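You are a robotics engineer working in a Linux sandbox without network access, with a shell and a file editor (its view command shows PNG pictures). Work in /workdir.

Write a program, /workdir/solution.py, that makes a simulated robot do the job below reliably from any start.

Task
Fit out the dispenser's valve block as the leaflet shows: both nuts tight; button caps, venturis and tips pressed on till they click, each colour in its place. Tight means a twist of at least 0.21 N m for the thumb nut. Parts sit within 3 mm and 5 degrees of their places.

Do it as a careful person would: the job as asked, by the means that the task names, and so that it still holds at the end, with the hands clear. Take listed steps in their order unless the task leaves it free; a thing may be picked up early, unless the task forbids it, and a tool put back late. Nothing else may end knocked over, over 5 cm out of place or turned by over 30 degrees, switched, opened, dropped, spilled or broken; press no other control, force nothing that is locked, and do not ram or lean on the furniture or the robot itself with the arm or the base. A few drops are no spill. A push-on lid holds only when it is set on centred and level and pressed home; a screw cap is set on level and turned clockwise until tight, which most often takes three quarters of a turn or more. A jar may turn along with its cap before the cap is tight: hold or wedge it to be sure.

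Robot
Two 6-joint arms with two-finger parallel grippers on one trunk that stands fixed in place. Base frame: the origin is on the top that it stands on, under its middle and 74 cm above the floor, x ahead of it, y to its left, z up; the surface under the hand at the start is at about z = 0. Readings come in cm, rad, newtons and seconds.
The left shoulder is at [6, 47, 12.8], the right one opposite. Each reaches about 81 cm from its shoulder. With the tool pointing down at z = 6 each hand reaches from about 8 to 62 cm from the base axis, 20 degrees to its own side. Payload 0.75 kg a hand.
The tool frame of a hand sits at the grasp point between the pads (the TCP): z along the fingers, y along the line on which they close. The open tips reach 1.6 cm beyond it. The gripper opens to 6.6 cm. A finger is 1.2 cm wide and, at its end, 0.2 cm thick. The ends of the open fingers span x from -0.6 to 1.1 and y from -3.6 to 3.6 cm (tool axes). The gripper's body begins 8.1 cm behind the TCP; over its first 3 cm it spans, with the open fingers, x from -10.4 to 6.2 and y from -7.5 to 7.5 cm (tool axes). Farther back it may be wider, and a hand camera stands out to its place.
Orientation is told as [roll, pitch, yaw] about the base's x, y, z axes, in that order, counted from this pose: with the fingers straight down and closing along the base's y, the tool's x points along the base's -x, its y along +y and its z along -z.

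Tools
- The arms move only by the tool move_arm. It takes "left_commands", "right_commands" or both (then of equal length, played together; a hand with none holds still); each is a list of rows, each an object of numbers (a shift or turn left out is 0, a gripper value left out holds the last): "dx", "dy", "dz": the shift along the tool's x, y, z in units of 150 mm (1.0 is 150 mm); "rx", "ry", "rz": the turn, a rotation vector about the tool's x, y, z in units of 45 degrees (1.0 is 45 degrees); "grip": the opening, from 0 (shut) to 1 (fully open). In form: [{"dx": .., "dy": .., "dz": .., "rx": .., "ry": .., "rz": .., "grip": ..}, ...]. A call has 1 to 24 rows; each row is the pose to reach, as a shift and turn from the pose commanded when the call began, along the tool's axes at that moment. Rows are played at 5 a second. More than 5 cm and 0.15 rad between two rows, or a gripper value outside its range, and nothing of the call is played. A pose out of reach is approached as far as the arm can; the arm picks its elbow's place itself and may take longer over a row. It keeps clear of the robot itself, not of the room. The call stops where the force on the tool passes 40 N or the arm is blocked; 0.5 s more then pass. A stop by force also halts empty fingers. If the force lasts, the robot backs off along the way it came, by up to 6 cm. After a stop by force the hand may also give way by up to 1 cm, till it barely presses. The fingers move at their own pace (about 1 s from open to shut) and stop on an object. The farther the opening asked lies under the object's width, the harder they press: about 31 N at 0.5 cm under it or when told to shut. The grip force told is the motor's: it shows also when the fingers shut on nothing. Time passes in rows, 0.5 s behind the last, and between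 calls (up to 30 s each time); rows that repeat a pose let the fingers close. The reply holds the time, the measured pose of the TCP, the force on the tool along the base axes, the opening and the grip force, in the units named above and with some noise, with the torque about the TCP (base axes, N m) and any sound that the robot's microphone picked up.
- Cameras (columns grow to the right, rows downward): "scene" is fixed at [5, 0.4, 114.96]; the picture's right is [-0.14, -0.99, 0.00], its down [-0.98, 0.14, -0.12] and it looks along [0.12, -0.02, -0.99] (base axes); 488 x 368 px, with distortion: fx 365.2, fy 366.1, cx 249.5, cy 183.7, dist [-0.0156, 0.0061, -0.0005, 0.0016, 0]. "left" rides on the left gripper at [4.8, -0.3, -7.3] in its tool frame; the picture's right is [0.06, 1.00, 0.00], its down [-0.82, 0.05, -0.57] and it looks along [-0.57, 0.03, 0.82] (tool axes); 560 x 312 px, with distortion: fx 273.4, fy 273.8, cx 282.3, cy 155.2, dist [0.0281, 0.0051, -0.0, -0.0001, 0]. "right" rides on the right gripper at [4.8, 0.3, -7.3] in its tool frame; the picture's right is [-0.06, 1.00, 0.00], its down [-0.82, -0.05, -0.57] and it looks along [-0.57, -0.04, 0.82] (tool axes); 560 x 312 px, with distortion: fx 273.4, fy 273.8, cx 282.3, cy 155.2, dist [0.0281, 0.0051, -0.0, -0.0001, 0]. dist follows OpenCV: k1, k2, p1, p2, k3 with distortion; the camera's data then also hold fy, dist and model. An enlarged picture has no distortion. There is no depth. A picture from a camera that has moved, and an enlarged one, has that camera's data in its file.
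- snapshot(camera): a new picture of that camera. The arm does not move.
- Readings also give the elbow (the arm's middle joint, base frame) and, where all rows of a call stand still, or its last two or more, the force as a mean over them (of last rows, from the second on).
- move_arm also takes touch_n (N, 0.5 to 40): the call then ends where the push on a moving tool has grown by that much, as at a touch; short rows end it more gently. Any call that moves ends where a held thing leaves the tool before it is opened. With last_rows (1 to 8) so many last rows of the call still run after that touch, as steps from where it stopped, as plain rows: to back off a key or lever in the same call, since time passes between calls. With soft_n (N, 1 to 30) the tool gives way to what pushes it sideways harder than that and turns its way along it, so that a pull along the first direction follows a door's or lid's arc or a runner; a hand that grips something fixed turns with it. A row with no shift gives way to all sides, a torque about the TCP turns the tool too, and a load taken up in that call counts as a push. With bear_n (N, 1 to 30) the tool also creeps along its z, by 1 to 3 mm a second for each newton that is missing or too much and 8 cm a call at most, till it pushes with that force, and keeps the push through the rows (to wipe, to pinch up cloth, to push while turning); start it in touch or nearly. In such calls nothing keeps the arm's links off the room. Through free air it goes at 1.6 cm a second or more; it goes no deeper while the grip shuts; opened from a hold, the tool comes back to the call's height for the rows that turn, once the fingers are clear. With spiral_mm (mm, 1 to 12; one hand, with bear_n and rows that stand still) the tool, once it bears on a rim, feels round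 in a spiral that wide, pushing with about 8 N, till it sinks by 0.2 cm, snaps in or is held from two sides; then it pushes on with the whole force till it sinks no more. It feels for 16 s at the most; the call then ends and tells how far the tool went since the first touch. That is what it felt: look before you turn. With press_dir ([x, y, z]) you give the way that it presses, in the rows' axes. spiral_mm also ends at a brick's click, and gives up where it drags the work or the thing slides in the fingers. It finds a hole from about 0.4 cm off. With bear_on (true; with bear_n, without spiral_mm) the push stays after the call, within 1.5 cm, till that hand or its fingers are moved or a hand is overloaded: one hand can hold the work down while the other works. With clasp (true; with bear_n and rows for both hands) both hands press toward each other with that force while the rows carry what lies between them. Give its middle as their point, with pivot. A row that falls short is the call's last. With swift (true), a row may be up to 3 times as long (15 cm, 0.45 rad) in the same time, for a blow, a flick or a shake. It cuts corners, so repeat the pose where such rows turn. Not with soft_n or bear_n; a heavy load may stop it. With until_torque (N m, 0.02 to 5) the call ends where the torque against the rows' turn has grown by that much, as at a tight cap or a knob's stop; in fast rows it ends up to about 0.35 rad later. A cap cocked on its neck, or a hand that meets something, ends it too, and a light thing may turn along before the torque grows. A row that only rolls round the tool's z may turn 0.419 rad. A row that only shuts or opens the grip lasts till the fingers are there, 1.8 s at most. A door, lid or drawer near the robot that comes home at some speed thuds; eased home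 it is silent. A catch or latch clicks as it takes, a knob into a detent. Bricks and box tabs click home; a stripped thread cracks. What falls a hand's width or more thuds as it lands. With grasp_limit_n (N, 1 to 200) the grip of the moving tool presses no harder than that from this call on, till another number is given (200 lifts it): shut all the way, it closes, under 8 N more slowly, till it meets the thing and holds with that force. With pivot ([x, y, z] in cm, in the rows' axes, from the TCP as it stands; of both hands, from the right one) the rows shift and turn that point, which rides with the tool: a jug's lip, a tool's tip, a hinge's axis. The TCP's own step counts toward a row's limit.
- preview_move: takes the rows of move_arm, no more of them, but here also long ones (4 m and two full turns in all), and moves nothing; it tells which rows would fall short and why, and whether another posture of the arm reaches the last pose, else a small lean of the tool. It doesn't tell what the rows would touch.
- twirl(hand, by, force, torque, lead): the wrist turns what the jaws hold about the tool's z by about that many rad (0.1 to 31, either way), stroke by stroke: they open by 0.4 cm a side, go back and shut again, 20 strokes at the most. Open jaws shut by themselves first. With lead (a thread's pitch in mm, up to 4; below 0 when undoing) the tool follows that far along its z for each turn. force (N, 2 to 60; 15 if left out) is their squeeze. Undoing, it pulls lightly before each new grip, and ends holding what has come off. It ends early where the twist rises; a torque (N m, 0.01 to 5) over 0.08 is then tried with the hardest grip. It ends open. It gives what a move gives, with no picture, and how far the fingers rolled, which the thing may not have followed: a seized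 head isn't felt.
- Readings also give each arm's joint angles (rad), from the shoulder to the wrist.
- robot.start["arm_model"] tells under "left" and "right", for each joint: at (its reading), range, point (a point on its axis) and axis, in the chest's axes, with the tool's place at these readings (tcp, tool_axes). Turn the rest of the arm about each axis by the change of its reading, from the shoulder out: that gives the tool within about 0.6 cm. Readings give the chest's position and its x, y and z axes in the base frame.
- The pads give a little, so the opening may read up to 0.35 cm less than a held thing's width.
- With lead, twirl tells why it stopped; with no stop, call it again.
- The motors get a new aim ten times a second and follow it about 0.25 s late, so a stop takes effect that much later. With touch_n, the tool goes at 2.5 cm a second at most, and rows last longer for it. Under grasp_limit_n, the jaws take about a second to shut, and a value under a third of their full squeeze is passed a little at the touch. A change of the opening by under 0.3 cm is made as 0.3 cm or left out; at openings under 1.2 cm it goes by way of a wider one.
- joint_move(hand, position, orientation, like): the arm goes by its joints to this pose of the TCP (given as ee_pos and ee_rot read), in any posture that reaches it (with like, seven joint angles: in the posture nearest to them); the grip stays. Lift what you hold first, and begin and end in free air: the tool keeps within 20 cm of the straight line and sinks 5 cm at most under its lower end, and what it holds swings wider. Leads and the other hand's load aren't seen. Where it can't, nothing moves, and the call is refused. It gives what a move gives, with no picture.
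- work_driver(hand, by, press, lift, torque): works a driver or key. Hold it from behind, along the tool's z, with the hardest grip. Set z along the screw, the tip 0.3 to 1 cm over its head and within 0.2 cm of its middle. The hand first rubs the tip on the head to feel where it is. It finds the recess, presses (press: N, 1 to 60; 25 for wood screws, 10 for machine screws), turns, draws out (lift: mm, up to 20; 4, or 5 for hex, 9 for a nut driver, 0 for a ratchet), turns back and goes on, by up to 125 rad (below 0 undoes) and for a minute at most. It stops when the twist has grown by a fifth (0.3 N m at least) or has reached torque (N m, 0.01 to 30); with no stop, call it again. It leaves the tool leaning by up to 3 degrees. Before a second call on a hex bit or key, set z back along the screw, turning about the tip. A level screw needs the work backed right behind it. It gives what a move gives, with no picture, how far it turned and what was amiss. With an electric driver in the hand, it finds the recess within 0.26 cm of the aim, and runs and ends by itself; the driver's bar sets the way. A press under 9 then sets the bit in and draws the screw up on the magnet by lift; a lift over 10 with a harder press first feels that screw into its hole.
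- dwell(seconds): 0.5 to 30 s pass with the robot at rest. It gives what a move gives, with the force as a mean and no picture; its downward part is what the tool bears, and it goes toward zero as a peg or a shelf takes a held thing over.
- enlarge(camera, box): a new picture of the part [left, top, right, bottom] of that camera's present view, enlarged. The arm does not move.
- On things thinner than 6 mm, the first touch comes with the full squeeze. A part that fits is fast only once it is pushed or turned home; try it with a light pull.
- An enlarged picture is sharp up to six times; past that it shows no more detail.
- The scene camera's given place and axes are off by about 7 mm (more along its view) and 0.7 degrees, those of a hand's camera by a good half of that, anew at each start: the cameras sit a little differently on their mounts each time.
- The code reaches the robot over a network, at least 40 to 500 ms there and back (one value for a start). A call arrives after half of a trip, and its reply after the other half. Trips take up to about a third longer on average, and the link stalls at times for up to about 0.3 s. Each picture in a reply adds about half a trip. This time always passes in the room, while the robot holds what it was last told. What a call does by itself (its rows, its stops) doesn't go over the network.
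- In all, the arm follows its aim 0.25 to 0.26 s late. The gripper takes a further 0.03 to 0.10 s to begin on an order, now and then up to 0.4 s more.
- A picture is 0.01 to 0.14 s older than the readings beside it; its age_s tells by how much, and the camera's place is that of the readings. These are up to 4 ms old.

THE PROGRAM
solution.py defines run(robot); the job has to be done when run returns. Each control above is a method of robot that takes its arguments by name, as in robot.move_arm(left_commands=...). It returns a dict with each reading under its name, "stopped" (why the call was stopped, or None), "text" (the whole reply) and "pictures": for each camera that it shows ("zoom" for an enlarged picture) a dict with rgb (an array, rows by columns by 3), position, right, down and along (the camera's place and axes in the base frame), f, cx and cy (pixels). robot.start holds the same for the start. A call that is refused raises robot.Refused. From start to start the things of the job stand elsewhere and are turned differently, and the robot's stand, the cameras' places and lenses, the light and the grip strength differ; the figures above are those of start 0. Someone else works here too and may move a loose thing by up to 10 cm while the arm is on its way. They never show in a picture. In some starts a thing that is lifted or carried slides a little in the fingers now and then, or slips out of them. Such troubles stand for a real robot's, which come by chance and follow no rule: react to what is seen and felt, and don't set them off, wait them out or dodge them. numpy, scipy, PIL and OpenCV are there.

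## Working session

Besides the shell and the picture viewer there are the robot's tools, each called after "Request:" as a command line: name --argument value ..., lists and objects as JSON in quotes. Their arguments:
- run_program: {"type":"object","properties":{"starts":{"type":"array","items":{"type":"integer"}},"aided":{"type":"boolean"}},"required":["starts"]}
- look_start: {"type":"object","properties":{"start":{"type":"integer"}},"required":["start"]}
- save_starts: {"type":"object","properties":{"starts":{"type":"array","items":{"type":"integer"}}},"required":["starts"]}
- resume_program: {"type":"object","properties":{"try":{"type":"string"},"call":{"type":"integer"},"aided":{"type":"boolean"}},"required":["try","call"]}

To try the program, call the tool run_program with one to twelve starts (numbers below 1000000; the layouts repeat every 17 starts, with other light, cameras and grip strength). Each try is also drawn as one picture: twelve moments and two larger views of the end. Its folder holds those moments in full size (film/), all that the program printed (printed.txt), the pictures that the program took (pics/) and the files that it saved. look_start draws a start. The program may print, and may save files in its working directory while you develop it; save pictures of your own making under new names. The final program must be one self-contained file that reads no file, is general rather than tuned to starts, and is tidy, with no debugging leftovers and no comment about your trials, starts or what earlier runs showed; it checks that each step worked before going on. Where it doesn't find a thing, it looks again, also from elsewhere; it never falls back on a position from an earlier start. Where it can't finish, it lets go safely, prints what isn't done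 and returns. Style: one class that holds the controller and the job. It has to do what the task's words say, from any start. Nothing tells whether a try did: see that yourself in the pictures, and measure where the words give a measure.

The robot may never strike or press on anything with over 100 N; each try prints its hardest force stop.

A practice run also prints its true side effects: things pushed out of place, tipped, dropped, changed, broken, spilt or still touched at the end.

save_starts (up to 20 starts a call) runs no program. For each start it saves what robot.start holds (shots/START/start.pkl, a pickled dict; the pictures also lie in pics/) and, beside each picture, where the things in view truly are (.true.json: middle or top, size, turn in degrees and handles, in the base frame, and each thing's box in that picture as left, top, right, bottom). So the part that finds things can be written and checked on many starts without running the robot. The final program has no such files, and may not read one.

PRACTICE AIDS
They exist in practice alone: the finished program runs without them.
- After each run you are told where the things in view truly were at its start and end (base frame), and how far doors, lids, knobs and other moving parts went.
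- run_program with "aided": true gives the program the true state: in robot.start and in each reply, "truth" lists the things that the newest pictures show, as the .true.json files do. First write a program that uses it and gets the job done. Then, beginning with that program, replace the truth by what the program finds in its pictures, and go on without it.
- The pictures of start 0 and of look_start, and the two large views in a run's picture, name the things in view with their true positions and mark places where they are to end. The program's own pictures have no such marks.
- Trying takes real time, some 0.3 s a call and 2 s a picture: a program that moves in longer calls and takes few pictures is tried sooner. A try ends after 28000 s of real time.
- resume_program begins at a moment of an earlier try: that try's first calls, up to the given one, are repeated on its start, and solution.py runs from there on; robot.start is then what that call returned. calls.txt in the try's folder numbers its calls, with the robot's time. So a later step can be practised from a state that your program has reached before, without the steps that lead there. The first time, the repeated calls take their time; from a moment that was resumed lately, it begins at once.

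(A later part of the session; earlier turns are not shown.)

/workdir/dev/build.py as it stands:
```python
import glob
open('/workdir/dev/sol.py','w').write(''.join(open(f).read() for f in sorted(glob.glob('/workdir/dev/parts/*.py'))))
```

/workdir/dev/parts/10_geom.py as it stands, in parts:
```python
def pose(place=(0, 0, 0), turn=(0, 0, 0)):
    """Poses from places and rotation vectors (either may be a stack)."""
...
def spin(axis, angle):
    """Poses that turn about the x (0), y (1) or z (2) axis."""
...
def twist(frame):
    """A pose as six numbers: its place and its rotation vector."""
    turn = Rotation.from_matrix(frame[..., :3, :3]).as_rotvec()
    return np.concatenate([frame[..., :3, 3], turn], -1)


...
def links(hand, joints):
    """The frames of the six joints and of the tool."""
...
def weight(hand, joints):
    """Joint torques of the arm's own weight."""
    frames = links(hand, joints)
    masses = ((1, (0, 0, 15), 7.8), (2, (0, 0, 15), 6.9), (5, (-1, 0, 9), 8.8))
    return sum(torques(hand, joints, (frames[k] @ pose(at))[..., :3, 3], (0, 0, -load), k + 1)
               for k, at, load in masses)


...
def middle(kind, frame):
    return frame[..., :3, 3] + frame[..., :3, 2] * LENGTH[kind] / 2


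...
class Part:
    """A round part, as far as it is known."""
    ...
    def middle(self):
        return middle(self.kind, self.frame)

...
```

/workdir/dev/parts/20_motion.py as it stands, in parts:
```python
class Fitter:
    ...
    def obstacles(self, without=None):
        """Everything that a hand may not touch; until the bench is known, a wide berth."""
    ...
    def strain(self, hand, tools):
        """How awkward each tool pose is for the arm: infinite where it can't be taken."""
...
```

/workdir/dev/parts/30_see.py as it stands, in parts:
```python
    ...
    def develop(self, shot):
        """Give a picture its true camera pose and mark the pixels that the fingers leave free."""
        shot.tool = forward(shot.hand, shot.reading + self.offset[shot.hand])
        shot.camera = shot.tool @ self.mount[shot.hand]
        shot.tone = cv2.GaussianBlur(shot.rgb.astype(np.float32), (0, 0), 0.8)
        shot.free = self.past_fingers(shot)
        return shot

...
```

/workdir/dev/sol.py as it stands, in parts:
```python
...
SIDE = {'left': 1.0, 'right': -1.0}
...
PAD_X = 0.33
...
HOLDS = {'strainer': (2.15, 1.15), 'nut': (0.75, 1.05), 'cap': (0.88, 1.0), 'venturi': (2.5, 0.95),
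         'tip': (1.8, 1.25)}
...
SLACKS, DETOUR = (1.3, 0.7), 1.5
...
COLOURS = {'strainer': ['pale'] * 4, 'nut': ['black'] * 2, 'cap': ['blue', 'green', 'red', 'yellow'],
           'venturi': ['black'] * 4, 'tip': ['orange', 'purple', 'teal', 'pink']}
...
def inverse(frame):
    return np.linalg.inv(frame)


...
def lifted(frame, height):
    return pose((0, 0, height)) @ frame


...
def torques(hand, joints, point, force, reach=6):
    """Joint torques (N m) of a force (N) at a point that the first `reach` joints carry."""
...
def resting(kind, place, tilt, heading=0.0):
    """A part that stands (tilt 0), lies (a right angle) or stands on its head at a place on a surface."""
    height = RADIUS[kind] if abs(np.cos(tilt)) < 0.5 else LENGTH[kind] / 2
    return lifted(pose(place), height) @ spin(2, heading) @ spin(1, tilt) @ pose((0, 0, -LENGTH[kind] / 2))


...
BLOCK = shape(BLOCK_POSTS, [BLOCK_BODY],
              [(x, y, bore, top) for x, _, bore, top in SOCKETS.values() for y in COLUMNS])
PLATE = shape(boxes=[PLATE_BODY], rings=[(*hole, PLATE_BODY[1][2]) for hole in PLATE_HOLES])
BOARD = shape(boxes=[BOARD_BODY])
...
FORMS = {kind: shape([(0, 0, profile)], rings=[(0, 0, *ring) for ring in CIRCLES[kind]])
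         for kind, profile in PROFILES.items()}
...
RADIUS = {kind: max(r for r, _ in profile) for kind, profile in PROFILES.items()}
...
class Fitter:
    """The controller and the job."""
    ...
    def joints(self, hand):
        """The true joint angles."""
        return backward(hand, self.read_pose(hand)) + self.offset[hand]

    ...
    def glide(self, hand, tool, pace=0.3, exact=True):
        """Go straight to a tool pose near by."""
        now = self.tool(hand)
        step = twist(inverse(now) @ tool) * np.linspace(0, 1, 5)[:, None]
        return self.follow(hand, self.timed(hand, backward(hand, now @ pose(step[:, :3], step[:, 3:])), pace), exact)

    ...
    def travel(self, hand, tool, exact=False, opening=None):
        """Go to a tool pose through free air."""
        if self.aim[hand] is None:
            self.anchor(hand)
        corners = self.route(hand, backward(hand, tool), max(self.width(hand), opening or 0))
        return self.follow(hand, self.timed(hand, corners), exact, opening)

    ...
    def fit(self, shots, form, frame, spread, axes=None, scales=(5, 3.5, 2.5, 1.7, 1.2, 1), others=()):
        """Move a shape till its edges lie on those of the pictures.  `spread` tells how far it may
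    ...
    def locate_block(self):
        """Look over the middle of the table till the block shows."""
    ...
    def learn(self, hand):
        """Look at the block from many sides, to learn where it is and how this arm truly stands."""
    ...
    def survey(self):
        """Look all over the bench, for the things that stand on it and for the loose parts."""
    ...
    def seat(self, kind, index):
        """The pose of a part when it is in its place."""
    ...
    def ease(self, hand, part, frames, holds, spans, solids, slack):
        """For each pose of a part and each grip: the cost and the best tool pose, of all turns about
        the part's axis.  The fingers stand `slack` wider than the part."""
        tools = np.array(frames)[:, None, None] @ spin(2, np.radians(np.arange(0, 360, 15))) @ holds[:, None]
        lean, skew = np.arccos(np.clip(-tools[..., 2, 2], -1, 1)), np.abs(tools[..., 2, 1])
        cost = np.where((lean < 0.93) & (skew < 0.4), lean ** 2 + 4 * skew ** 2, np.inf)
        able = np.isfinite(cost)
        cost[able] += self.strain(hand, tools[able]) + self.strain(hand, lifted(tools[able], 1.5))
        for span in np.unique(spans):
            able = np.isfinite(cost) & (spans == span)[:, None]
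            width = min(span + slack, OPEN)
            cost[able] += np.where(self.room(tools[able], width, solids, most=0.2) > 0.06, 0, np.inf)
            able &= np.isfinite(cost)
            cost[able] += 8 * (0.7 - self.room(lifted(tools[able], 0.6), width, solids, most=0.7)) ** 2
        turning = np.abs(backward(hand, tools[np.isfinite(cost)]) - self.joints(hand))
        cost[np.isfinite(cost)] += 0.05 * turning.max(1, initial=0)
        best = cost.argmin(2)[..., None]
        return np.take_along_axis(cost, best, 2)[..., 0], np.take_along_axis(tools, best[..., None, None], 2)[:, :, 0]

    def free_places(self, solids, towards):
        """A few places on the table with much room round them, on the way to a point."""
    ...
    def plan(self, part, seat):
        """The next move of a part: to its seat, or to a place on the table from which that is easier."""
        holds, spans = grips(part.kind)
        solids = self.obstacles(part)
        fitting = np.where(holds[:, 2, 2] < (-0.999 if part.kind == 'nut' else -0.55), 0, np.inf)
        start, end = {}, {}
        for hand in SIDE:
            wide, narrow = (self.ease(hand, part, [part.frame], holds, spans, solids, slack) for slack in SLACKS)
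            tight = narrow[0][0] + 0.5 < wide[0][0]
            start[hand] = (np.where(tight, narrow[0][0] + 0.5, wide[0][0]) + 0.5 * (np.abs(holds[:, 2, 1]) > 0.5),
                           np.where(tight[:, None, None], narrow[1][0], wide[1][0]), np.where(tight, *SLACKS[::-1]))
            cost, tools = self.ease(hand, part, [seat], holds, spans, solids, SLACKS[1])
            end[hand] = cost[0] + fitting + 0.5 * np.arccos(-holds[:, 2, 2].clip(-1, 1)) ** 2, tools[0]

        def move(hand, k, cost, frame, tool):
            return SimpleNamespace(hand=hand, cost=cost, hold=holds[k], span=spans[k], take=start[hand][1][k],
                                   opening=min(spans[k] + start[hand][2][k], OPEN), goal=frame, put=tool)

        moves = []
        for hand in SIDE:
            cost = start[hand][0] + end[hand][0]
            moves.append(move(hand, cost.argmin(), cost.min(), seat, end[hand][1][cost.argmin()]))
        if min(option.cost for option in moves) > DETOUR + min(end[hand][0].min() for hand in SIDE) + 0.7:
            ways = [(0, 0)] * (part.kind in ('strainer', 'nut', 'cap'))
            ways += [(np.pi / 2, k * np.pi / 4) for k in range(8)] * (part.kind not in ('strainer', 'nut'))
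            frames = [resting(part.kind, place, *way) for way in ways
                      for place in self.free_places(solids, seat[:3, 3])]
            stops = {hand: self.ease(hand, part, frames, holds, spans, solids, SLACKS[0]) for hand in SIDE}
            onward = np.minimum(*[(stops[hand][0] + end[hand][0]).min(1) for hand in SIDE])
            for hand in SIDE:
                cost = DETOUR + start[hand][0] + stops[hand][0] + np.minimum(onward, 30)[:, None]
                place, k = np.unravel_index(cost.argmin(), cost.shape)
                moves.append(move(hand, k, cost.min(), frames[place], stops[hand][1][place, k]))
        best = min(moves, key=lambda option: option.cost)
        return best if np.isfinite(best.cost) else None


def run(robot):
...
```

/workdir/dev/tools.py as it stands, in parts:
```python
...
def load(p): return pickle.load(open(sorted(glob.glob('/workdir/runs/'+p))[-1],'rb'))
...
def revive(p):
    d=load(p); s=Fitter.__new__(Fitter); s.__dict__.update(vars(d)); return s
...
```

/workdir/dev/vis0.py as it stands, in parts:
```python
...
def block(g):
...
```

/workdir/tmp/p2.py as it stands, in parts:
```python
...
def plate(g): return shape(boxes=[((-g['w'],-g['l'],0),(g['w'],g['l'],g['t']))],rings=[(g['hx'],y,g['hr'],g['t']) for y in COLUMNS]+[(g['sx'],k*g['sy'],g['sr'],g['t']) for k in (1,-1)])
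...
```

```bash
cd /workdir && cat > tmp/pl.py <<'E'
import sys; sys.path.insert(0,'/workdir/dev')
from tools import *
for st in map(int,sys.argv[1:]):
    s=pickle.load(open(f'tmp/W{st}.pkl','rb')); t0=time.time(); out=[]
    for kind in ('strainer','nut','cap','venturi','tip'):
        if kind=='nut': s.plate.frame=s.block@pose((1.3,0,2.88))
        for i,col in enumerate(COLOURS[kind]):
            C=[p for p in s.parts if p.loose and p.kind==kind and p.colour==col]
            if not C: out.append(f'{kind} missing'); continue
            p=C[0]; seat=s.seat(kind,i); txt=f'{kind[:3]}{i}{np.round(p.middle[:2]).astype(int).tolist()}'
            for n in range(4):
                m=s.plan(p,seat)
                if m is None: txt+=' NONE'; break
                txt+=f" {m.hand[0]}{np.degrees(np.arccos(-m.take[2,2])):.0f}/{np.degrees(np.arccos(-m.put[2,2])):.0f}{'E' if m.span!=2*RADIUS[kind] else ''}:{m.cost:.1f}"; p.frame=m.goal
                if m.goal is seat: break
            p.loose=False; p.frame=seat; out.append(txt)
    print(st,round(time.time()-t0,1),twist(s.block)[:2].round(),' | '.join(out))
E
python tmp/pl.py 0 2 3 6 7 8 11 15
```

```text
0 8.9 [32. -7.] str0[24, 33] l0/0:0.1 | str1[19, 12] l15/15:0.3 | str2[14, 28] l22/23:1.5 | str3[46, 24] l15/15:2.7 r15/15:0.7 | nut0[49, -29] r30/30:2.7 l0/0:0.1 | nut1[38, -15] NONE | cap0[30, -44] NONE | cap1[34, -27] r21/15:4.5 r45/45:1.7 | cap2[30, -52] r0/0:0.1 | cap3[53, -37] r0/0:0.1 | ven0[54, 19] l15/0E:4.5 l52/38:2.3 | ven1[39, 40] l8/8:31.6 l8/8:31.6 l8/8:31.6 l8/8:31.6 | ven2[62, 25] l15/15E:32.4 r23/23:4.7 r45/45:2.3 | ven3[36, 14] l0/30E:34.5 r15/15:32.3 r0/0:3.8 r45/45:2.0 | tip0[25, -54] r15/30E:6.4 l38/52:3.5 | tip1[40, -25] r0/0E:6.7 r52/38:4.5 | tip2[24, -28] r0/0:4.1 r45/45:2.5 | tip3[27, -47] r8/8:3.9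 r52/38:2.3
2 5.4 [31.  3.] str0[26, 43] l7/7:0.1 | str1[20, 24] l0/0:0.1 | str2[17, 33] l15/15:0.4 | str3[38, 18] l15/15:0.5 | nut0[39, -2] l0/0:0.4 | nut1[37, 5] l22/22:32.3 r22/22:2.2 r0/0:0.1 | cap0[37, -16] r30/30:0.9 | cap1[37, -46] r7/7:0.3 | cap2[49, -22] r0/0:0.1 | cap3[42, -42] r0/0:0.1 | ven0[50, 28] l45/45:2.0 | ven1[60, 32] l0/0:4.0 l52/38:2.3 | ven2[51, 19] l15/30E:5.8 r45/45:2.8 | ven3[28, 36] NONE | tip0[49, -33] r23/23:32.4 l30/0E:4.9 l38/52:2.3 | tip1[25, -36] r23/23:32.2 l30/0E:8.3 l52/38:4.4 | tip2[53, -24] r52/38:2.5 | tip3[50, -10] r38/52:3.4
3 4.2 [31. -6.] str0[28, 46] l0/0:0.1 | str1[23, 18] l0/0:0.1 | str2[45, 33] l23/23:1.1 | strainer missing | nut0[34, -40] r30/30:2.4 l0/0:0.1 | nut1[33, -30] r0/0:0.1 | cap0[27, -44] r7/7:0.2 | cap1[42, -54] r0/0:0.1 | cap2[30, -54] r0/0:0.1 | cap3[49, -49] r0/0:0.1 | ven0[16, 28] l45/45:2.6 | ven1[55, 23] l15/30E:5.8 r38/52:3.2 | ven2[45, 46] l0/30E:5.5 r38/52:2.9 | ven3[15, 36] l45/30E:5.7 r38/52:2.3 | tip0[49, -41] r52/38:2.4 | tip1[38, -7] NONE | tip2[37, -52] r45/45:2.5 | tip3[25, -28] r0/0:3.9 r52/38:2.2
6 9.1 [26. -2.] str0[35, 12] l0/0:0.1 | str1[17, 38] l38/38:1.8 | str2[42, 28] l7/7:0.2 | str3[36, 18] l38/38:1.4 | nut0[37, -22] r30/30:3.1 l0/0:0.1 | nut1[22, -37] r15/15:1.9 r0/0:0.1 | cap0[28, -48] r7/7:0.4 | cap1[42, -43] r7/7:0.2 | cap2[19, -27] r7/7:0.2 | cap3[32, -27] r0/0:0.1 | ven0[30, 20] NONE | ven1[49, 25] l7/7:31.7 l0/0:31.6 l0/0:31.6 l0/0:31.6 | ven2[41, 23] l0/0E:32.1 l0/0:31.6 l0/0:31.6 l0/0:31.6 | ven3[9, 29] l23/23:32.1 l0/0:31.6 l0/0:31.6 l0/0:31.6 | tip0[20, -42] r38/38:10.0 l38/52:3.4 | tip1[33, 7] l52/38:5.0 | tip2[43, -27] r0/0:6.2 l52/38:4.6 | tip3[33, -17] r30/30:6.8 r38/52:3.4
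7 7.8 [30.  4.] str0[12, 34] l38/38:1.5 | str1[20, 51] l38/38:1.4 | str2[55, 33] l0/0:0.1 | str3[0, -56] NONE | nut0[39, -44] r15/15:32.0 l30/30:2.8 l0/0:0.1 | nut1[26, -19] r0/0:0.1 | cap0[46, -19] r22/22:0.9 | cap1[32, -45] r45/45:1.7 | cap2[40, -33] r0/0:0.1 | cap3[26, -40] r7/7:0.1 | ven0[12, 21] l15/0E:4.5 l52/38:2.1 | ven1[22, 21] l15/0E:32.2 l0/0:31.6 l0/0:31.6 l0/0:31.6 | ven2[52, 44] l0/0:31.6 l0/0:31.6 l0/0:31.6 l0/0:31.6 | ven3[46, 38] NONE | tip0[36, -9] r15/30E:35.5 l15/15:4.7 l38/52:2.4 | tip1[23, -28] r23/23:32.2 l30/0E:7.5 l52/38:4.7 | tip2[52, -27] r52/38:2.5 | tip3[50, -23] r0/0:5.0 r38/52:3.4
8 10.0 [21. -6.] str0[47, 33] l7/7:0.2 | str1[8, 11] l38/38:2.8 | str2[21, 44] l30/30:1.1 | str3[31, 11] r15/15:0.4 | nut0[21, -52] r30/30:2.9 l0/0:0.2 | nut1[39, -48] r0/0:0.1 | cap0[32, -44] r52/38:1.8 | cap1[41, -25] r7/7:0.3 | cap2[24, -27] r7/7:0.3 | cap3[14, -36] r38/38:2.1 | ven0[2, 25] NONE | ven1[44, 43] l0/0:31.6 l0/0:31.6 l0/0:31.6 l0/0:31.6 | ven2[40, 17] l0/0:31.6 l0/0:31.6 l0/0:31.6 l0/0:31.6 | ven3[16, 32] l23/23:32.1 l0/0:31.6 l0/0:31.6 l0/0:31.6 | tip0[20, -29] r0/0E:6.7 l52/38:4.4 | tip1[38, -35] r0/0:6.3 l52/38:4.6 | tip2[13, -24] r0/0E:7.5 r52/38:4.5 | tip3[39, -40] r0/0:6.1 r52/38:4.5
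11 5.8 [31. -7.] str0[51, 30] l0/0:0.0 | str1[37, 12] l0/0:0.1 | str2[51, 10] l23/23:1.1 | str3[49, 15] r52/52:2.6 | nut0[46, -32] r15/15:31.9 l30/30:2.7 l0/0:0.0 | nut1[35, -25] r0/0:0.1 | cap0[25, -48] r15/15:0.3 | cap1[41, -51] r45/45:1.7 | cap2[50, -8] r8/8:0.2 | cap3[50, -15] r0/0:0.1 | ven0[44, 10] l0/0:4.2 l52/38:2.6 | ven1[29, 14] l15/0E:5.4 r45/45:2.7 | ven2[21, 25] l0/0:4.4 r45/45:2.7 | ven3[18, 17] l8/8:3.7 r45/45:2.0 | tip0[36, -18] r30/30E:9.5 l38/52:3.5 | tip1[25, -42] r52/38:4.6 | tip2[26, -38] r7/7:31.6 r7/7:31.6 r7/7:31.6 r7/7:31.6 | tip3[46, -45] r52/38:2.3
15 6.9 [30. -1.] str0[15, 36] l38/38:1.6 | str1[41, 49] l0/0:0.1 | str2[29, 48] l7/7:0.2 | str3[45, 31] l30/30:1.9 | nut0[39, -20] r15/15:31.9 l30/30:2.7 l0/0:0.1 | nut1[33, -49] r0/0:0.1 | cap0[25, -21] r15/15:0.3 | cap1[37, -10] r7/7:0.3 | cap2[40, -32] r0/0:0.1 | cap3[32, -31] r0/0:0.1 | ven0[15, 24] l15/15:4.2 l52/38:2.1 | ven1[19, 17] l8/8:31.7 l0/0:31.6 l0/0:31.6 l0/0:31.6 | ven2[51, 34] l15/15:31.9 l23/23:32.0 l23/23:32.0 l23/23:32.0 | ven3[35, 42] l0/30E:32.5 r30/30:4.7 r52/38:2.1 | tip0[42, -49] r15/15:32.0 l30/0E:6.2 l38/52:3.4 | tip1[26, -32] r15/15:31.8 r15/15:31.8 r15/15:31.8 r15/15:31.8 | tip2[48, -22] r52/38:4.4 | tip3[50, -28] r38/52:2.3
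```

```bash
cd /workdir && cat > tmp/q.py <<'E'
import sys; sys.path.insert(0,'/workdir/dev')
from tools import *
for st in (6,8):
    s=pickle.load(open(f'tmp/W{st}.pkl','rb')); s.plate.frame=s.block@pose((1.3,0,2.88)); s.parts=[]
    for kind in ('cap',):
        for i in range(4): p=Part(kind,'x'); p.frame=s.seat(kind,i); p.loose=False; s.parts.append(p)
    print(st,twist(s.block)[:2])
    for kind,h in (('venturi',2.5),('venturi',3.1),('tip',1.8),('tip',2.1)):
      if kind=='tip':
        for i in range(4): p=Part('venturi','x'); p.frame=s.seat('venturi',i); p.loose=False; s.parts.append(p)
      for col in (0,3):
        seat=s.seat(kind,col)
        for th in (-40,40):
            tools=seat@spin(2,np.radians(np.arange(0,360,15)))@pose((0,0,h))@spin(1,np.pi+np.radians(th))@pose((-PAD_X,0,-HOLDS[kind][1]))
            room=s.room(tools,2*RADIUS[kind]+.7,s.obstacles(),most=1)
            b=np.degrees(np.arctan2(tools[:,1,2],tools[:,0,2])).round(); o=np.argsort(b)
            print(kind,h,col,th,'room',''.join('#' if r<.06 else str(min(int(r*10),9)) for r in room[o]),*[hand+' '+''.join('.' if np.isfinite(c) else 'x' for c in s.strain(hand,tools[o])) for hand in SIDE])
print(b[o])
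E
python tmp/q.py
```

```text
6 [25.98  -1.552]
venturi 2.5 0 -40 room #######233333332######## left ......xxxxxxxxxxx.xx.... right xxxxxxxxxxxxxxxx......xx
venturi 2.5 0 40 room #######233333332######## left ......xxxxxxxxxxx....... right xxxxxxxxxxxxxxxxx.....xx
venturi 2.5 3 -40 room #######233333332######## left x.....xxxxxxxxxxxxxxxxxx right ...xx.xxxxxxxxxxx.......
venturi 2.5 3 40 room #######233333332######## left x.....xxxxxxxxxxxxxxxxxx right ......xxxxxxxxxxx.......
venturi 3.1 0 -40 room ######13578887531######3 left ......xxxxxxxxxxx.xx.... right xxxxxxxxxxxxxxxx......xx
venturi 3.1 0 40 room ######1346888643#######2 left ......xxxxxxxxxxx....... right xxxxxxxxxxxxxxxxx.....xx
venturi 3.1 3 -40 room ######13578887531######3 left x.....xxxxxxxxxxxxxxxxxx right ...xx.xxxxxxxxxxx.......
venturi 3.1 3 40 room #######3468886431######2 left x.....xxxxxxxxxxxxxxxxxx right ......xxxxxxxxxxx.......
tip 1.8 0 -40 room ######333333##231####### left ......xxxxxxxxxxxxxx.... right xxxxxxxxxxxxxxxxx......x
tip 1.8 0 40 room ######333333###3######## left ......xxxxxxxxxxxx...... right xxxxxxxxxxxxxxxxx......x
tip 1.8 3 -40 room ######13313333333####### left x.....xxxxxxxxxxxxxxxxxx right ...xxxxxxxxxxxxxx.......
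tip 1.8 3 40 room #######3###333333####### left x.....xxxxxxxxxxxxxxxxxx right .....xxxxxxxxxxxx.......
tip 2.1 0 -40 room ######455555##251####### left ......xxxxxxxxxxxxxx.... right xxxxxxxxxxxxxxxxx......x
tip 2.1 0 40 room #####0466665###61######0 left ......xxxxxxxxxxxx...... right xxxxxxxxxxxxxxxxx......x
tip 2.1 3 -40 room ######15315555554####### left x.....xxxxxxxxxxxxxxxxxx right ...xxxxxxxxxxxxxx.......
tip 2.1 3 40 room ######16###6666640#####0 left x.....xxxxxxxxxxxxxxxxxx right .....xxxxxxxxxxxx.......
8 [21.474 -6.378]
venturi 2.5 0 -40 room ########233####32####### left .......xxxxxxxxxxxxxx... right ..xxxxxxxxxxxxxxxx......
venturi 2.5 0 40 room ########233####32####### left .......xxxxxxxxxxxxxx... right .xxxxxxxxxxxxxxxxx......
venturi 2.5 3 -40 room ########233333332####### left xxx...xxxxxxxxxxxxxxxxxx right ....xxxxxxxxxxxxxx......
venturi 2.5 3 40 room ########233333332####### left xxx...xxxxxxxxxxxxxxxxxx right ......xxxxxxxxxxxx......
venturi 3.1 0 -40 room 3######1357####531###### left .......xxxxxxxxxxxxxx... right .xxxxxxxxxxxxxxxxx......
venturi 3.1 0 40 room 2######1346####43####### left .......xxxxxxxxxxxxxx... right .xxxxxxxxxxxxxxxxx......
venturi 3.1 3 -40 room 3######13578887531###### left xxx...xxxxxxxxxxxxxxxxxx right ....xxxxxxxxxxxxxx......
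venturi 3.1 3 40 room 2#######3468886431###### left xxx...xxxxxxxxxxxxxxxxxx right ......xxxxxxxxxxxx......
tip 1.8 0 -40 room #######33############### left ......xxxxxxxxxxxxxxx... right ..xxxxxxxxxxxxxxxxx.....
tip 1.8 0 40 room #######33############### left ......xxxxxxxxxxxxxxx... right ..xxxxxxxxxxxxxxxxx.....
tip 1.8 3 -40 room #######1##33333333###### left xxx..xxxxxxxxxxxxxxxxxxx right ....xxxxxxxxxxxxxxx.....
tip 1.8 3 40 room ###########3333333###### left xxx..xxxxxxxxxxxxxxxxxxx right .....xxxxxxxxxxxxxx.....
tip 2.1 0 -40 room #######45############### left ......xxxxxxxxxxxxxxx... right ..xxxxxxxxxxxxxxxxx.....
tip 2.1 0 40 room 0#####046############### left ......xxxxxxxxxxxxxxx... right ..xxxxxxxxxxxxxxxxx.....
tip 2.1 3 -40 room #######1##55555554###### left xxx..xxxxxxxxxxxxxxxxxxx right ....xxxxxxxxxxxxxxx.....
tip 2.1 3 40 room 0######1###66666640##### left xxx..xxxxxxxxxxxxxxxxxxx right .....xxxxxxxxxxxxxx.....
[-180. -165. -150. -135. -120. -105.  -90.  -75.  -60.  -45.  -30.  -15.    0.   15.   30.   45.   60.   75.   90.  105.  120.  135.  150.  165.]
```

```bash
cd /workdir
python - <<'E'
p='dev/parts/50_plan.py'; s=open(p).read()
a=s.index("        if min(option.cost"); b=s.index("        best = min(moves")
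s=s[:a]+'''        if min(option.cost for option in moves) > DETOUR + min(end[hand][0].min() for hand in SIDE) + 0.7:
            ways = [(0, 0)] + [(np.pi / 2, k * np.pi / 4) for k in range(8)] * (part.frame[2, 2] < 0.7)
            places = self.free_places(solids, seat[:3, 3])
            frames = [resting(part.kind, place, *way) for way in ways for place in places]
            stops = {hand: self.ease(hand, part, frames, holds, spans, solids, SLACKS[0]) for hand in SIDE}
            onward = np.full(len(frames), 30.0)
            for _ in range(3):
                after = {hand: np.minimum(end[hand][0], DETOUR + (stops[hand][0] + onward[:, None]).min(0))
                         for hand in SIDE}
                onward = np.minimum.reduce([onward] + [(stops[hand][0] + after[hand]).min(1) for hand in SIDE])
            for hand in SIDE:
                cost = DETOUR + start[hand][0] + stops[hand][0] + onward[:, None]
                place, k = np.unravel_index(cost.argmin(), cost.shape)
                moves.append(move(hand, k, cost.min(), frames[place], stops[hand][1][place, k]))
'''+s[b:]
s=s.replace("else -0.55)","else -0.75)")
s=s.replace("""            cost, tools = self.ease(hand, part, [seat]""","""            cost, tools = self.ease(hand, part, [seat]""")
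s=s.replace("+ 0.5 * (np.abs(holds[:, 2, 1]) > 0.5),",",").replace("wide[0][0]) ,","wide[0][0]),")
s=s.replace("""        for span in np.unique(spans):""","""        cost += (np.abs(holds[:, 2, 1]) > 0.5)[:, None] * 1.0
        for span in np.unique(spans):""")
open(p,'w').write(s)
E
cat > dev/parts/60_hands.py <<'E'
    # ---------------------------------------------------------------- handling

    def settle(self, shots, part, frame):
        """Refine the pose of a part that rests on something."""
        return self.fit(shots, FORMS[part.kind], frame, (0.5, 0.5, 0.06, 0.01, 0.01, 0.2),
                        pose(middle(part.kind, frame)), (8, 6, 4, 3, 2, 1.5), self.occluders())

    def occluders(self, block=True):
        out = [(BLOCK, self.block)] * block + [(BOARD, frame) for frame in self.boards]
        out += [(PLATE, self.plate.frame)] * (self.plate.frame is not None)
        return out + [(FORMS[part.kind], part.frame) for part in self.parts if not part.loose]

    def in_hand(self, hand, shots):
        """Refine how the held part sits between the fingers."""
        part, tool = self.held[hand], shots[0].tool
        found = self.fit(shots, FORMS[part.kind], tool @ part.in_hand, (0.3, 0.1, 0.3, 0.02, 0.15, 0.02),
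                         tool @ pose((PAD_X, 0, HOLDS[part.kind][1])), (12, 8, 6, 4, 3, 2, 1.5))
        part.in_hand = inverse(tool) @ found.frame
        return found

E
python dev/build.py; python tmp/pl.py 2 6 15
cat > dev/dbg.py <<'E'
import sys,pickle,time,copy
sys.path.insert(0,'/workdir/dev')
from sol import *
np.set_printoptions(linewidth=200,suppress=True,precision=2)
def slim(sh):
    return SimpleNamespace(**{k:v for k,v in vars(sh).items() if k in ('hand','rgb','f','width','centre','reading','truth','time','tag','tool','camera','call')})
class D(Fitter):
    def __init__(s,robot,state=None):
        s.log=[]; s.shots=[]; s.tag=''; s.t0=time.time(); s.calls=0; s.out=open('log.txt','w')
        if state is None: Fitter.__init__(s,robot)
        else:
            Fitter.__init__(s,SimpleNamespace(start=pickle.load(open('/workdir/shots/0/start.pkl','rb'))))
            s.__dict__.update(pickle.load(open(state,'rb'))); s.robot=robot; s.reply={**s.reply,**robot.start}
    def say(s,*a): print(f"[{s.calls} {s.reply['time']:.0f}]",*a,file=s.out,flush=True)
    def call(s,name,**k):
        s.calls+=1
        r=Fitter.call(s,name,**k)
        if name not in('enlarge','preview_move'):
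            s.log.append(dict(call=s.calls,name=name,tag=s.tag,args={a:b for a,b in k.items() if 'commands' not in a},reply={a:b for a,b in r.items() if a not in('pictures','truth','arm_model')}))
            if r.get('stopped') or any(w in r['text'] for w in('short','sound','heard','click','thud')): s.say('TEXT',name,r.get('stopped'),' / '.join(l for l in r['text'].splitlines() if not l.startswith(('left_','right_','chest','time')))[:400])
        return r
    def checkpoint(s,name):
        pickle.dump({k:v for k,v in vars(s).items() if k not in('robot','log','shots','t0','out')},open(name+'.pkl','wb'))
        s.say('checkpoint',name,'real',round(time.time()-s.t0))
    def play(s,hand,c,*a,**k):
        q0=s.joints(hand)-s.offset[hand]
        ok=Fitter.play(s,hand,c,*a,**k); s.log[-1].update(hand=hand,commands=np.array(c),q0=q0,q=s.joints(hand)-s.offset[hand])
        return ok
    def shoot(s,hand,*a,**k):
        sh=Fitter.shoot(s,hand,*a,**k); sh.truth=s.reply.get('truth'); sh.time=s.reply['time']; sh.tag=s.tag; sh.call=s.calls
        s.shots.append(slim(sh)); return sh
    def dump(s,name='D.pkl'):
        pickle.dump(SimpleNamespace(**{k:v for k,v in vars(s).items() if k not in('robot','out')}),open(name,'wb'))
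E
cat > solution.py <<'E'
import sys
sys.path.insert(0,'/workdir/dev')
from dbg import *
def run(robot):
    s=D(robot)
    try:
        s.tag='cal'; s.locate_block(); s.learn('right'); s.learn('left')
        s.tag='survey'; s.survey()
        for p in s.parts: s.say(p.kind,p.colour,p.middle,round(p.merit,2),p.frame[:3,2])
        s.checkpoint('survey')
        # stiffness: press shut fingers on the table
        s.tag='stiff'; h='right'
        for place,turn in (((18,-12,0),spin(2,0.9)@spin(1,np.pi)),((17,-20,0),spin(2,1.2)@spin(1,np.pi-0.5)@spin(2,1.0))):
            T=pose(place)@turn@pose((-PAD_X,0,-1.63)); s.say('room',s.room(lifted(T,1)[None],1,s.obstacles()))
            s.travel(h,lifted(T,2.5),True,0); s.call('dwell',seconds=1)
            s.glide(h,lifted(T,0.1)); q=s.joints(h); base=s.log[-1]['commands'][-1]
            tq=torques(h,q,T[:3,3]+1.63*T[:3,2],(0,0,-1.0))
            for F in (5,10,15,20,25,30,15,0):
                ok=s.play(h,[base+F*tq*np.array([3,2,3,15,15,15])*1e-3]*3); r=s.reply
                s.say(F,r[h+'_contact_force'],r[h+'_moment'],twist(inverse(T)@s.tool(h))*[1,1,1,57,57,57],(s.log[-1]['commands'][-1]-s.log[-1]['q'])*1e3)
                s.shoot(h)
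                if not ok: break
            s.glide(h,lifted(T,3))
        s.say(s.reply['text'])
    finally: s.dump()
E
```

```text
Traceback (most recent call last):
  File "/workdir/tmp/pl.py", line 12, in <module>
    m=s.plan(p,seat)
  File "/workdir/dev/sol.py", line 1169, in plan
    ways = [(0, 0)] + [(np.pi / 2, k * np.pi / 4) for k in range(8)] * (part.frame[2, 2] < 0.7)
                      ~~~~~~~~~~~~~~~~~~~~~~~~~~~~~~~~~~~~~~~~~~~~~~~^~~~~~~~~~~~~~~~~~~~~~~~~~
TypeError: can't multiply sequence by non-int of type 'numpy.bool'
```

```bash
cd /workdir && sed -i 's/for k in range(8)\] \* (part.frame\[2, 2\] < 0.7)/for k in range(8) if part.frame[2, 2] < 0.7]/' dev/parts/50_plan.py && python dev/build.py && python tmp/pl.py 2 6 15
```

```text
2 6.2 [31.  3.] str0[26, 43] l7/7:0.1 | str1[20, 24] l0/0:0.1 | str2[17, 33] l15/15:0.4 | str3[38, 18] l15/15:0.5 | nut0[39, -2] l0/0:0.4 | nut1[37, 5] l22/22:4.5 r22/22:2.2 r0/0:0.1 | cap0[37, -16] r30/30:0.9 | cap1[37, -46] r7/7:0.3 | cap2[49, -22] r0/0:0.1 | cap3[42, -42] r0/0:0.1 | ven0[50, 28] l52/38:2.1 | ven1[60, 32] l0/0:4.0 l52/38:2.3 | ven2[51, 19] l8/8:5.3 l45/45:3.3 l15/15:0.3 | ven3[28, 36] NONE | tip0[49, -33] r45/45:3.6 l15/15:0.4 | tip1[25, -36] r23/23:7.9 l23/23:5.4 l38/52:3.1 l7/7:0.2 | tip2[53, -24] r52/38:2.5 | tip3[50, -10] r45/45:3.0 r7/7:0.2
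6 8.6 [26. -2.] str0[35, 12] l0/0:0.1 | str1[17, 38] l38/38:1.8 | str2[42, 28] l7/7:0.2 | str3[36, 18] l38/38:1.4 | nut0[37, -22] r30/30:3.1 l0/0:0.1 | nut1[22, -37] r15/15:1.9 r0/0:0.1 | cap0[28, -48] r7/7:0.4 | cap1[42, -43] r7/7:0.2 | cap2[19, -27] r7/7:0.2 | cap3[32, -27] r0/0:0.1 | ven0[30, 20] NONE | ven1[49, 25] l7/7:4.8 l45/45:3.2 l7/7:0.3 | ven2[41, 23] l0/0E:6.7 r45/45:3.2 r7/7:0.2 | ven3[9, 29] l38/52:3.1 r7/7:0.2 | tip0[20, -42] r38/38:9.7 l45/45:3.2 l15/15:0.3 | tip1[33, 7] l45/45:3.9 l15/15:0.4 | tip2[43, -27] r0/0:4.9 r38/52:3.3 r7/7:0.4 | tip3[33, -17] r30/30:6.5 r45/45:3.1 r7/7:0.2
15 5.4 [30. -1.] str0[15, 36] l38/38:1.6 | str1[41, 49] l0/0:0.1 | str2[29, 48] l7/7:0.2 | str3[45, 31] l30/30:1.9 | nut0[39, -20] r15/15:4.5 l23/23:2.4 l0/0:0.1 | nut1[33, -49] r0/0:0.1 | cap0[25, -21] r15/15:0.3 | cap1[37, -10] r7/7:0.3 | cap2[40, -32] r0/0:0.1 | cap3[32, -31] r0/0:0.1 | ven0[15, 24] l15/15:4.2 l52/38:2.1 | ven1[19, 17] l8/8:4.8 l45/45:3.0 l8/8:0.2 | ven2[51, 34] l45/45:3.5 l15/15:0.6 | ven3[35, 42] l0/30E:8.5 r15/15:4.1 r52/38:2.1 | tip0[42, -49] r38/52:4.0 l23/23:0.9 | tip1[26, -32] r38/52:5.1 r15/15:0.4 | tip2[48, -22] r45/45:3.1 r7/7:0.2 | tip3[50, -28] r52/38:2.4
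```

Request:
run_program --starts '[15]'

```text
start 15: the program ran to its end; ended at 274 s after 152 calls; force stops 0; side effects: none; picture: runs/015_start15/film.png
truly, at the start (base frame, cm): inlet strainer middle [46.1, 31.0, 1.4], turned -72.0 degrees; inlet strainer middle [41.5, 48.6, 1.4], turned -16.0 degrees; inlet strainer middle [16.0, 36.3, 1.4], turned -163.0 degrees; inlet strainer middle [29.9, 47.7, 1.4], turned -11.0 degrees; retaining plate middle [43.3, -0.3, 1.8], turned -83.0 degrees; venturi middle [36.1, 42.4, 1.2], turned -174.0 degrees; metering tip middle [42.5, -49.3, 0.7], turned 3.0 degrees; button cap middle [25.6, -21.0, 0.9], turned -112.0 degrees; venturi middle [15.1, 24.4, 1.2], turned 31.0 degrees; metering tip middle [26.2, -31.7, 0.7], turned -125.0 degrees; button cap middle [37.3, -10.5, 0.9], turned 95.0 degrees; venturi middle [19.9, 16.9, 1.2], turned 83.0 degrees; metering tip middle [48.0, -22.4, 0.7], turned -137.0 degrees; button cap middle [40.1, -32.8, 2.7], turned -87.0 degrees; venturi middle [51.4, 33.4, 1.2], turned -82.0 degrees; button cap middle [32.3, -31.2, 2.7], turned -68.0 degrees
truly, at the end (base frame, cm): inlet strainer middle [46.1, 31.0, 1.4], turned -72.0 degrees; inlet strainer middle [41.5, 48.6, 1.4], turned -16.0 degrees; inlet strainer middle [16.0, 36.3, 1.4], turned -163.0 degrees; inlet strainer middle [29.9, 47.7, 1.4], turned -11.0 degrees; retaining plate middle [43.3, -0.3, 1.8], turned -83.0 degrees; venturi middle [36.1, 42.4, 1.2], turned -174.0 degrees; metering tip middle [42.5, -49.3, 0.7], turned 3.0 degrees; button cap middle [25.6, -21.0, 0.9], turned -112.0 degrees; venturi middle [15.1, 24.4, 1.2], turned 31.0 degrees; metering tip middle [26.2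, -31.7, 0.7], turned -125.0 degrees; button cap middle [37.3, -10.5, 0.9], turned 95.0 degrees; venturi middle [19.9, 16.9, 1.2], turned 83.0 degrees; metering tip middle [48.0, -22.4, 0.7], turned -137.0 degrees; button cap middle [40.1, -32.8, 2.7], turned -87.0 degrees; venturi middle [51.4, 33.4, 1.2], turned -82.0 degrees; metering tip middle [50.2, -28.7, 0.8], turned 51.0 degrees
```

```bash
cd /workdir && cat runs/015_start15/log.txt
```

```text
[108 208] TEXT move_arm None right hand out of reach, approached as far as the arm can: row 18 (row 18: the arm would meet the robot's body; short by 0.7 cm and 0.035 rad) / right joints allow a turn about the tool's z of: [0.175, -2.094]
[112 217] cap blue [ 25.32 -20.94   0.88] 0.88 [0. 0. 1.]
[112 217] tip purple [ 25.7  -31.49   0.75] 0.88 [ 0.87 -0.5   0.  ]
[112 217] strainer pale [40.97 48.56  1.35] 0.87 [0. 0. 1.]
[112 217] cap red [ 39.75 -32.43   2.68] 0.87 [0. 0. 1.]
[112 217] tip teal [ 47.7  -22.15   0.75] 0.87 [ 0.71 -0.71  0.  ]
[112 217] tip pink [ 49.96 -28.23   0.75] 0.86 [ 0.71 -0.71  0.  ]
[112 217] venturi black [14.57 24.5   1.14] 0.86 [ 0.5  -0.87  0.  ]
[112 217] tip orange [ 42.25 -49.05   0.75] 0.84 [0. 1. 0.]
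[112 217] venturi black [19.36 16.98  1.14] 0.82 [-0. -1.  0.]
[112 217] nut black [ 32.83 -48.94   0.75] 0.82 [0. 0. 1.]
[112 217] strainer pale [29.29 47.49  1.35] 0.81 [0. 0. 1.]
[112 217] nut black [ 39.16 -19.81   0.75] 0.8 [0. 0. 1.]
[112 217] strainer pale [45.48 30.84  1.35] 0.8 [0. 0. 1.]
[112 217] venturi black [50.75 33.59  1.14] 0.79 [-0.26  0.97  0.  ]
[112 217] strainer pale [15.23 36.32  1.35] 0.79 [0. 0. 1.]
[112 217] venturi black [35.53 42.45  1.14] 0.77 [1. 0. 0.]
[112 217] cap yellow [ 32.03 -31.15   2.68] 0.75 [0. 0. 1.]
[112 217] cap green [ 36.7  -10.73   0.88] 0.72 [0. 0. 1.]
[112 217] strainer pale [15.19 38.16  1.15] 0.5 [ 0.26 -0.97  0.  ]
[112 217] strainer pale [27.62 48.52  1.15] 0.46 [ 0.71 -0.71  0.  ]
[112 217] checkpoint survey real 90
[112 217] room [1.]
[116 242] 5 [-0.4, -1.4, -0.4] [0.08, -0.07, 0.04] [ 0.1  -0.03 -0.13 -0.16  0.06 -0.08] [ 1.5  -7.56 -6.46 -4.05 -0.22  5.23]
[118 243] 10 [0.2, 0.5, 0.7] [-0.08, 0.01, -0.04] [ 0.1  -0.05 -0.11 -0.1   0.07 -0.19] [ 1.35 -4.26 -3.07 -2.89  0.11  6.34]
[120 245] 15 [0.3, -0.3, 5.1] [0.03, -0.01, -0.01] [ 0.15 -0.06  0.01 -0.04  0.12 -0.19] [ 0.97 -2.28 -1.84 -2.13  2.97  5.45]
[122 246] 20 [-0.5, -0.1, 6.1] [0.11, -0.05, -0.01] [ 0.15 -0.06  0.01 -0.04  0.12 -0.19] [ 0.97  1.45  1.72 -2.15  3.05  5.45]
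[124 247] 25 [0.2, 2.4, 13.8] [-0.12, -0.01, 0.02] [ 0.15 -0.06  0.01 -0.1   0.12 -0.19] [ 1.47  5.37  4.99 -3.38  3.58  6.71]
[126 249] 30 [0.7, 3.0, 14.2] [-0.1, 0.12, -0.01] [ 0.15 -0.06  0.01  0.08  0.07 -0.19] [-0.23  9.03  8.63  0.69  3.49  2.43]
[128 250] 15 [-0.5, 0.3, 6.0] [0.05, 0.03, -0.03] [ 0.15 -0.06  0.01  0.08  0.07 -0.19] [-0.23 -2.16 -2.04  0.75  3.27  2.43]
[130 252] 0 [-0.9, 0.2, -1.1] [-0.09, -0.03, 0.04] [ 0.17 -0.02 -0.02  0.07  0.18 -0.31] [ -0.95 -13.6  -11.04  -0.14  -0.25   4.33]
[132 254] room [0.61]
[136 262] 5 [1.6, 1.2, 3.0] [-0.03, 0.07, -0.01] [-0.11  0.13 -0.12 -0.21 -0.08  0.34] [  1.88  -3.3    0.16 -16.04   5.4   11.04]
[138 263] 10 [2.2, 4.0, 4.9] [0.18, -0.03, -0.08] [-0.08  0.11 -0.13 -0.17  0.1   0.66] [  3.46  -0.02   4.73 -33.67   9.49  24.08]
[140 265] 15 [2.7, 3.8, 7.8] [0.18, 0.0, -0.09] [-0.07  0.1  -0.14 -0.01 -0.05  0.66] [ -0.55   3.84   8.94   9.43  16.25 -22.4 ]
[142 266] 20 [2.8, 7.5, 10.7] [0.24, -0.05, -0.03] [-0.05  0.1  -0.16  0.05  0.14  0.56] [ 0.69  7.35 14.55 -5.9  18.85 -4.55]
[144 268] 25 [4.4, 7.0, 11.1] [0.32, -0.02, -0.12] [-0.02  0.07 -0.17  0.2   0.28  0.81] [ 1.09 10.76 19.64 -6.14 21.42 -8.5 ]
[146 269] 30 [5.1, 9.7, 14.2] [0.24, 0.0, -0.06] [-0.01  0.07 -0.18  0.12  0.45  0.88] [  4.27  13.83  23.99 -37.89  27.39  24.3 ]
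[148 270] 15 [0.3, -0.2, 14.1] [0.0, 0.16, -0.03] [-0.03  0.03 -0.18  0.18  0.3   0.51] [  3.29   5.36  10.12 -17.22   6.72  10.  ]
[150 272] 0 [0.1, -0.3, 1.0] [-0.06, 0.1, -0.01] [-0.21  0.08 -0.14 -0.12 -0.18  0.16] [ 5.54 -5.19 -3.31 -8.55 -4.12  9.97]
[152 274] time: 274.0
left_ee_pos: [27.76, 45.9, 21.91]
left_ee_rot: [0.004, -0.035, -0.009]
left_contact_force: [0.4, 0.0, -0.1]
left_moment: [-0.01, -0.02, -0.02]
left_width: 6.6
left_gripper_force: 0.1
left_joint angles: [0.054, -0.49, 0.0, 2.068, -0.005, 1.531, 0.045]
left_elbow: [-2.92, 47.51, 42.12]
right_ee_pos: [17.23, -20.63, 4.43]
right_ee_rot: [0.443, -0.262, 0.11]
right_contact_force: [0.7, 1.7, 0.7]
right_moment: [-0.09, 0.03, 0.03]
right_width: 0.0
right_gripper_force: 23.0
right_joint angles: [1.159, -0.264, 0.0, 2.632, 0.047, 0.264, 0.946]
right_elbow: [5.2, -48.89, 43.31]
right joints allow a turn about the tool's z of: [2.094, -4.014]
chest position: [-0.0, 0.01, 12.8]
chest axes: [[1.0, 0.0, 0.0], [0.0, 1.0, 0.0], [0.0, 0.0, 1.0]]
```

```bash
cd /workdir && cat > tmp/q.py <<'E'
import sys; sys.path.insert(0,'/workdir/dev')
from tools import *
s=revive('015_start15/D.pkl'); X=[];Y=[];W=[]
for e in s.log:
    if 'q' in e and not 'short' in e['reply']['text']:
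        h=e['hand']; q=e['q']; fr=links(h,q); F=np.array(e['reply'][h+'_contact_force']); M=np.array(e['reply'][h+'_moment'])
        t=torques(h,q,fr[-1][:3,3],F)+np.array([(fr[k][:3,1] if k in(1,2,4) else -SIDE[h]*fr[k][:3,2])@M for k in range(6)])
        X.append(e['commands'][-1]-q); Y.append(-t); W.append(weight(h,q))
        if e['tag']=='stiff': print((X[-1]*1e3).round(1),Y[-1].round(2),W[-1].round(2))
X,Y,W=map(np.array,(X,Y,W))
for k in range(6):
    A=np.c_[X[:,k],W[:,k]]; c=np.linalg.lstsq(A,Y[:,k],rcond=None)[0]; print(k,c,np.std(Y[:,k]-A@c),np.std(Y[:,k]))
for sh in s.shots:
    if sh.tag=='stiff':
        s.develop(sh); f=s.fit([sh],BLOCK,s.block,(1,1,1,.05,.05,.05)); A=sh.tool@pose((0,0,1.6))
        print(round(f.score,2),f.count,twist(inverse(pose(A[:3,3]))@s.block@inverse(f.frame)@pose(A[:3,3]))*[1,1,1,57,57,57])
E
python tmp/q.py
```

```text
[  1.1  -9.5 -10.4  -1.5   1.5   2.8] [ 0.28 -0.01 -0.21  0.07 -0.09 -0.03] [ 0.    5.54  3.14  0.03  0.09 -0.  ]
[  0.8 -11.6 -10.1   2.6   2.3   1.4] [ 0.03 -0.1  -0.47 -0.04 -0.19 -0.04] [ 0.    5.63  2.98  0.03  0.09 -0.  ]
[ 1.5 -7.6 -6.5 -4.1 -0.2  5.2] [-0.01 -0.21 -0.56  0.07 -0.19  0.04] [ 0.    5.63  2.98  0.03  0.09 -0.  ]
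[ 1.3 -4.3 -3.1 -2.9  0.1  6.3] [ 0.05  0.24  0.29 -0.01  0.03 -0.04] [ 0.    5.63  2.98  0.03  0.09 -0.  ]
[ 1.  -2.3 -1.8 -2.1  3.   5.4] [ 0.15  1.91  1.17  0.06  0.   -0.01] [ 0.    5.63  2.97  0.03  0.09 -0.  ]
[ 1.   1.5  1.7 -2.2  3.   5.4] [-0.15  2.37  1.46 -0.06  0.08 -0.01] [ 0.    5.63  2.97  0.03  0.09 -0.  ]
[ 1.5  5.4  5.  -3.4  3.6  6.7] [-0.25  5.3   4.06 -0.03  0.38  0.02] [ 0.    5.63  2.97  0.03  0.09 -0.  ]
[-0.2  9.   8.6  0.7  3.5  2.4] [-0.12  5.51  4.41 -0.1   0.51 -0.01] [ 0.    5.63  2.97  0.03  0.09 -0.  ]
[-0.2 -2.2 -2.   0.7  3.3  2.4] [-0.18  2.29  1.5  -0.13  0.07 -0.03] [ 0.    5.63  2.97  0.03  0.09 -0.  ]
[ -0.9 -13.6 -11.   -0.1  -0.2   4.3] [-0.38 -0.5  -0.38 -0.07 -0.1   0.04] [ 0.    5.63  2.97  0.03  0.09 -0.  ]
[  0.9 -13.7  -9.6  -3.1  -1.    5.5] [-0.22  0.04  0.59 -0.08  0.27  0.04] [ 0.    5.53  3.16  0.03  0.09 -0.  ]
[ -1.8  -7.4  -5.5  21.4  -4.2 -27.7] [ 0.23  0.05  0.47 -0.02  0.23 -0.05] [0.   2.63 2.94 0.04 0.43 0.04]
[ -0.   -6.6  -2.8 -17.6   1.3  16.3] [ 0.03 -0.06 -0.05 -0.04 -0.   -0.04] [0.   2.85 2.6  0.04 0.44 0.04]
[  1.9  -3.3   0.2 -16.    5.4  11. ] [ 0.3   1.    1.49 -0.03  0.56 -0.04] [0.   2.84 2.6  0.04 0.43 0.04]
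[  3.5  -0.    4.7 -33.7   9.5  24.1] [ 0.21  2.09  3.42 -0.11  1.44 -0.09] [0.   2.84 2.6  0.03 0.43 0.04]
[ -0.6   3.8   8.9   9.4  16.2 -22.4] [ 0.38  2.91  4.21 -0.12  1.73 -0.11] [0.   2.84 2.6  0.04 0.43 0.04]
[ 0.7  7.3 14.6 -5.9 18.8 -4.6] [-0.07  4.19  6.51 -0.11  2.63 -0.05] [0.   2.84 2.6  0.04 0.43 0.04]
[ 1.1 10.8 19.6 -6.1 21.4 -8.5] [ 0.5   4.38  6.75 -0.18  2.8  -0.15] [0.   2.84 2.6  0.04 0.43 0.04]
[  4.3  13.8  24.  -37.9  27.4  24.3] [ 0.32  5.49  8.67 -0.16  3.46 -0.09] [0.   2.84 2.61 0.03 0.43 0.04]
[  3.3   5.4  10.1 -17.2   6.7  10. ] [ 0.13  3.96  3.78 -0.13  1.26 -0.1 ] [0.   2.83 2.6  0.03 0.43 0.04]
[ 5.5 -5.2 -3.3 -8.6 -4.1 10. ] [ 0.07  0.17  0.08 -0.04 -0.04 -0.04] [0.   2.84 2.6  0.04 0.43 0.04]
[ -4.1 -10.8  -8.   20.    2.6 -28. ] [-0.04  0.26  0.84  0.02  0.29  0.03] [0.   2.6  3.   0.05 0.43 0.04]
0 [4.393 0.   ] 0.2342529307381692 0.23391845024566435
1 [187.47    0.484] 0.7823282648557905 1.4565529219137499
2 [247.588   0.539] 0.7684645963405318 1.759498857074996
3 [3.251 0.017] 0.09780441300290921 0.10107001682308173
4 [100.092   0.752] 0.34472474841219836 0.6936172186011416
5 [-0.33  -0.693] 0.034864083263229734 0.03713133682203042
0.63 33 [-0.27   0.167  0.197  0.348  0.365 -0.509]
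0.67 31 [-0.02  -0.03   0.085  0.426  1.06   0.385]
0.64 32 [-0.261  0.16   0.296  0.74   1.619 -0.502]
0.67 30 [-0.044  0.01   0.087  0.195  0.343  0.184]
0.65 29 [-0.02  -0.1    0.046  0.472  1.547  1.143]
0.61 30 [-0.125  0.03   0.156  0.227  0.44   0.262]
0.67 30 [-0.075  0.021  0.101  0.255  0.084  0.239]
0.64 29 [ 0.007 -0.032  0.045  0.36   0.507  0.412]
0.43 391 [-0.138  0.178 -0.228  0.585 -0.028 -0.028]
0.49 390 [-0.453 -0.442 -0.122 -0.    -0.921 -0.225]
0.45 382 [-0.132  0.029 -0.15   0.164 -0.462 -0.039]
0.46 384 [-0.539 -0.401 -0.128 -0.029 -0.689 -0.356]
0.47 374 [-0.519 -0.434 -0.126 -0.055 -0.904 -0.387]
0.42 377 [-0.163 -0.044 -0.148  0.117 -0.565 -0.143]
0.44 380 [-0.338  0.105 -0.245  0.268 -0.767 -0.441]
0.47 394 [-0.447 -0.374 -0.129  0.002 -0.901 -0.234]
```

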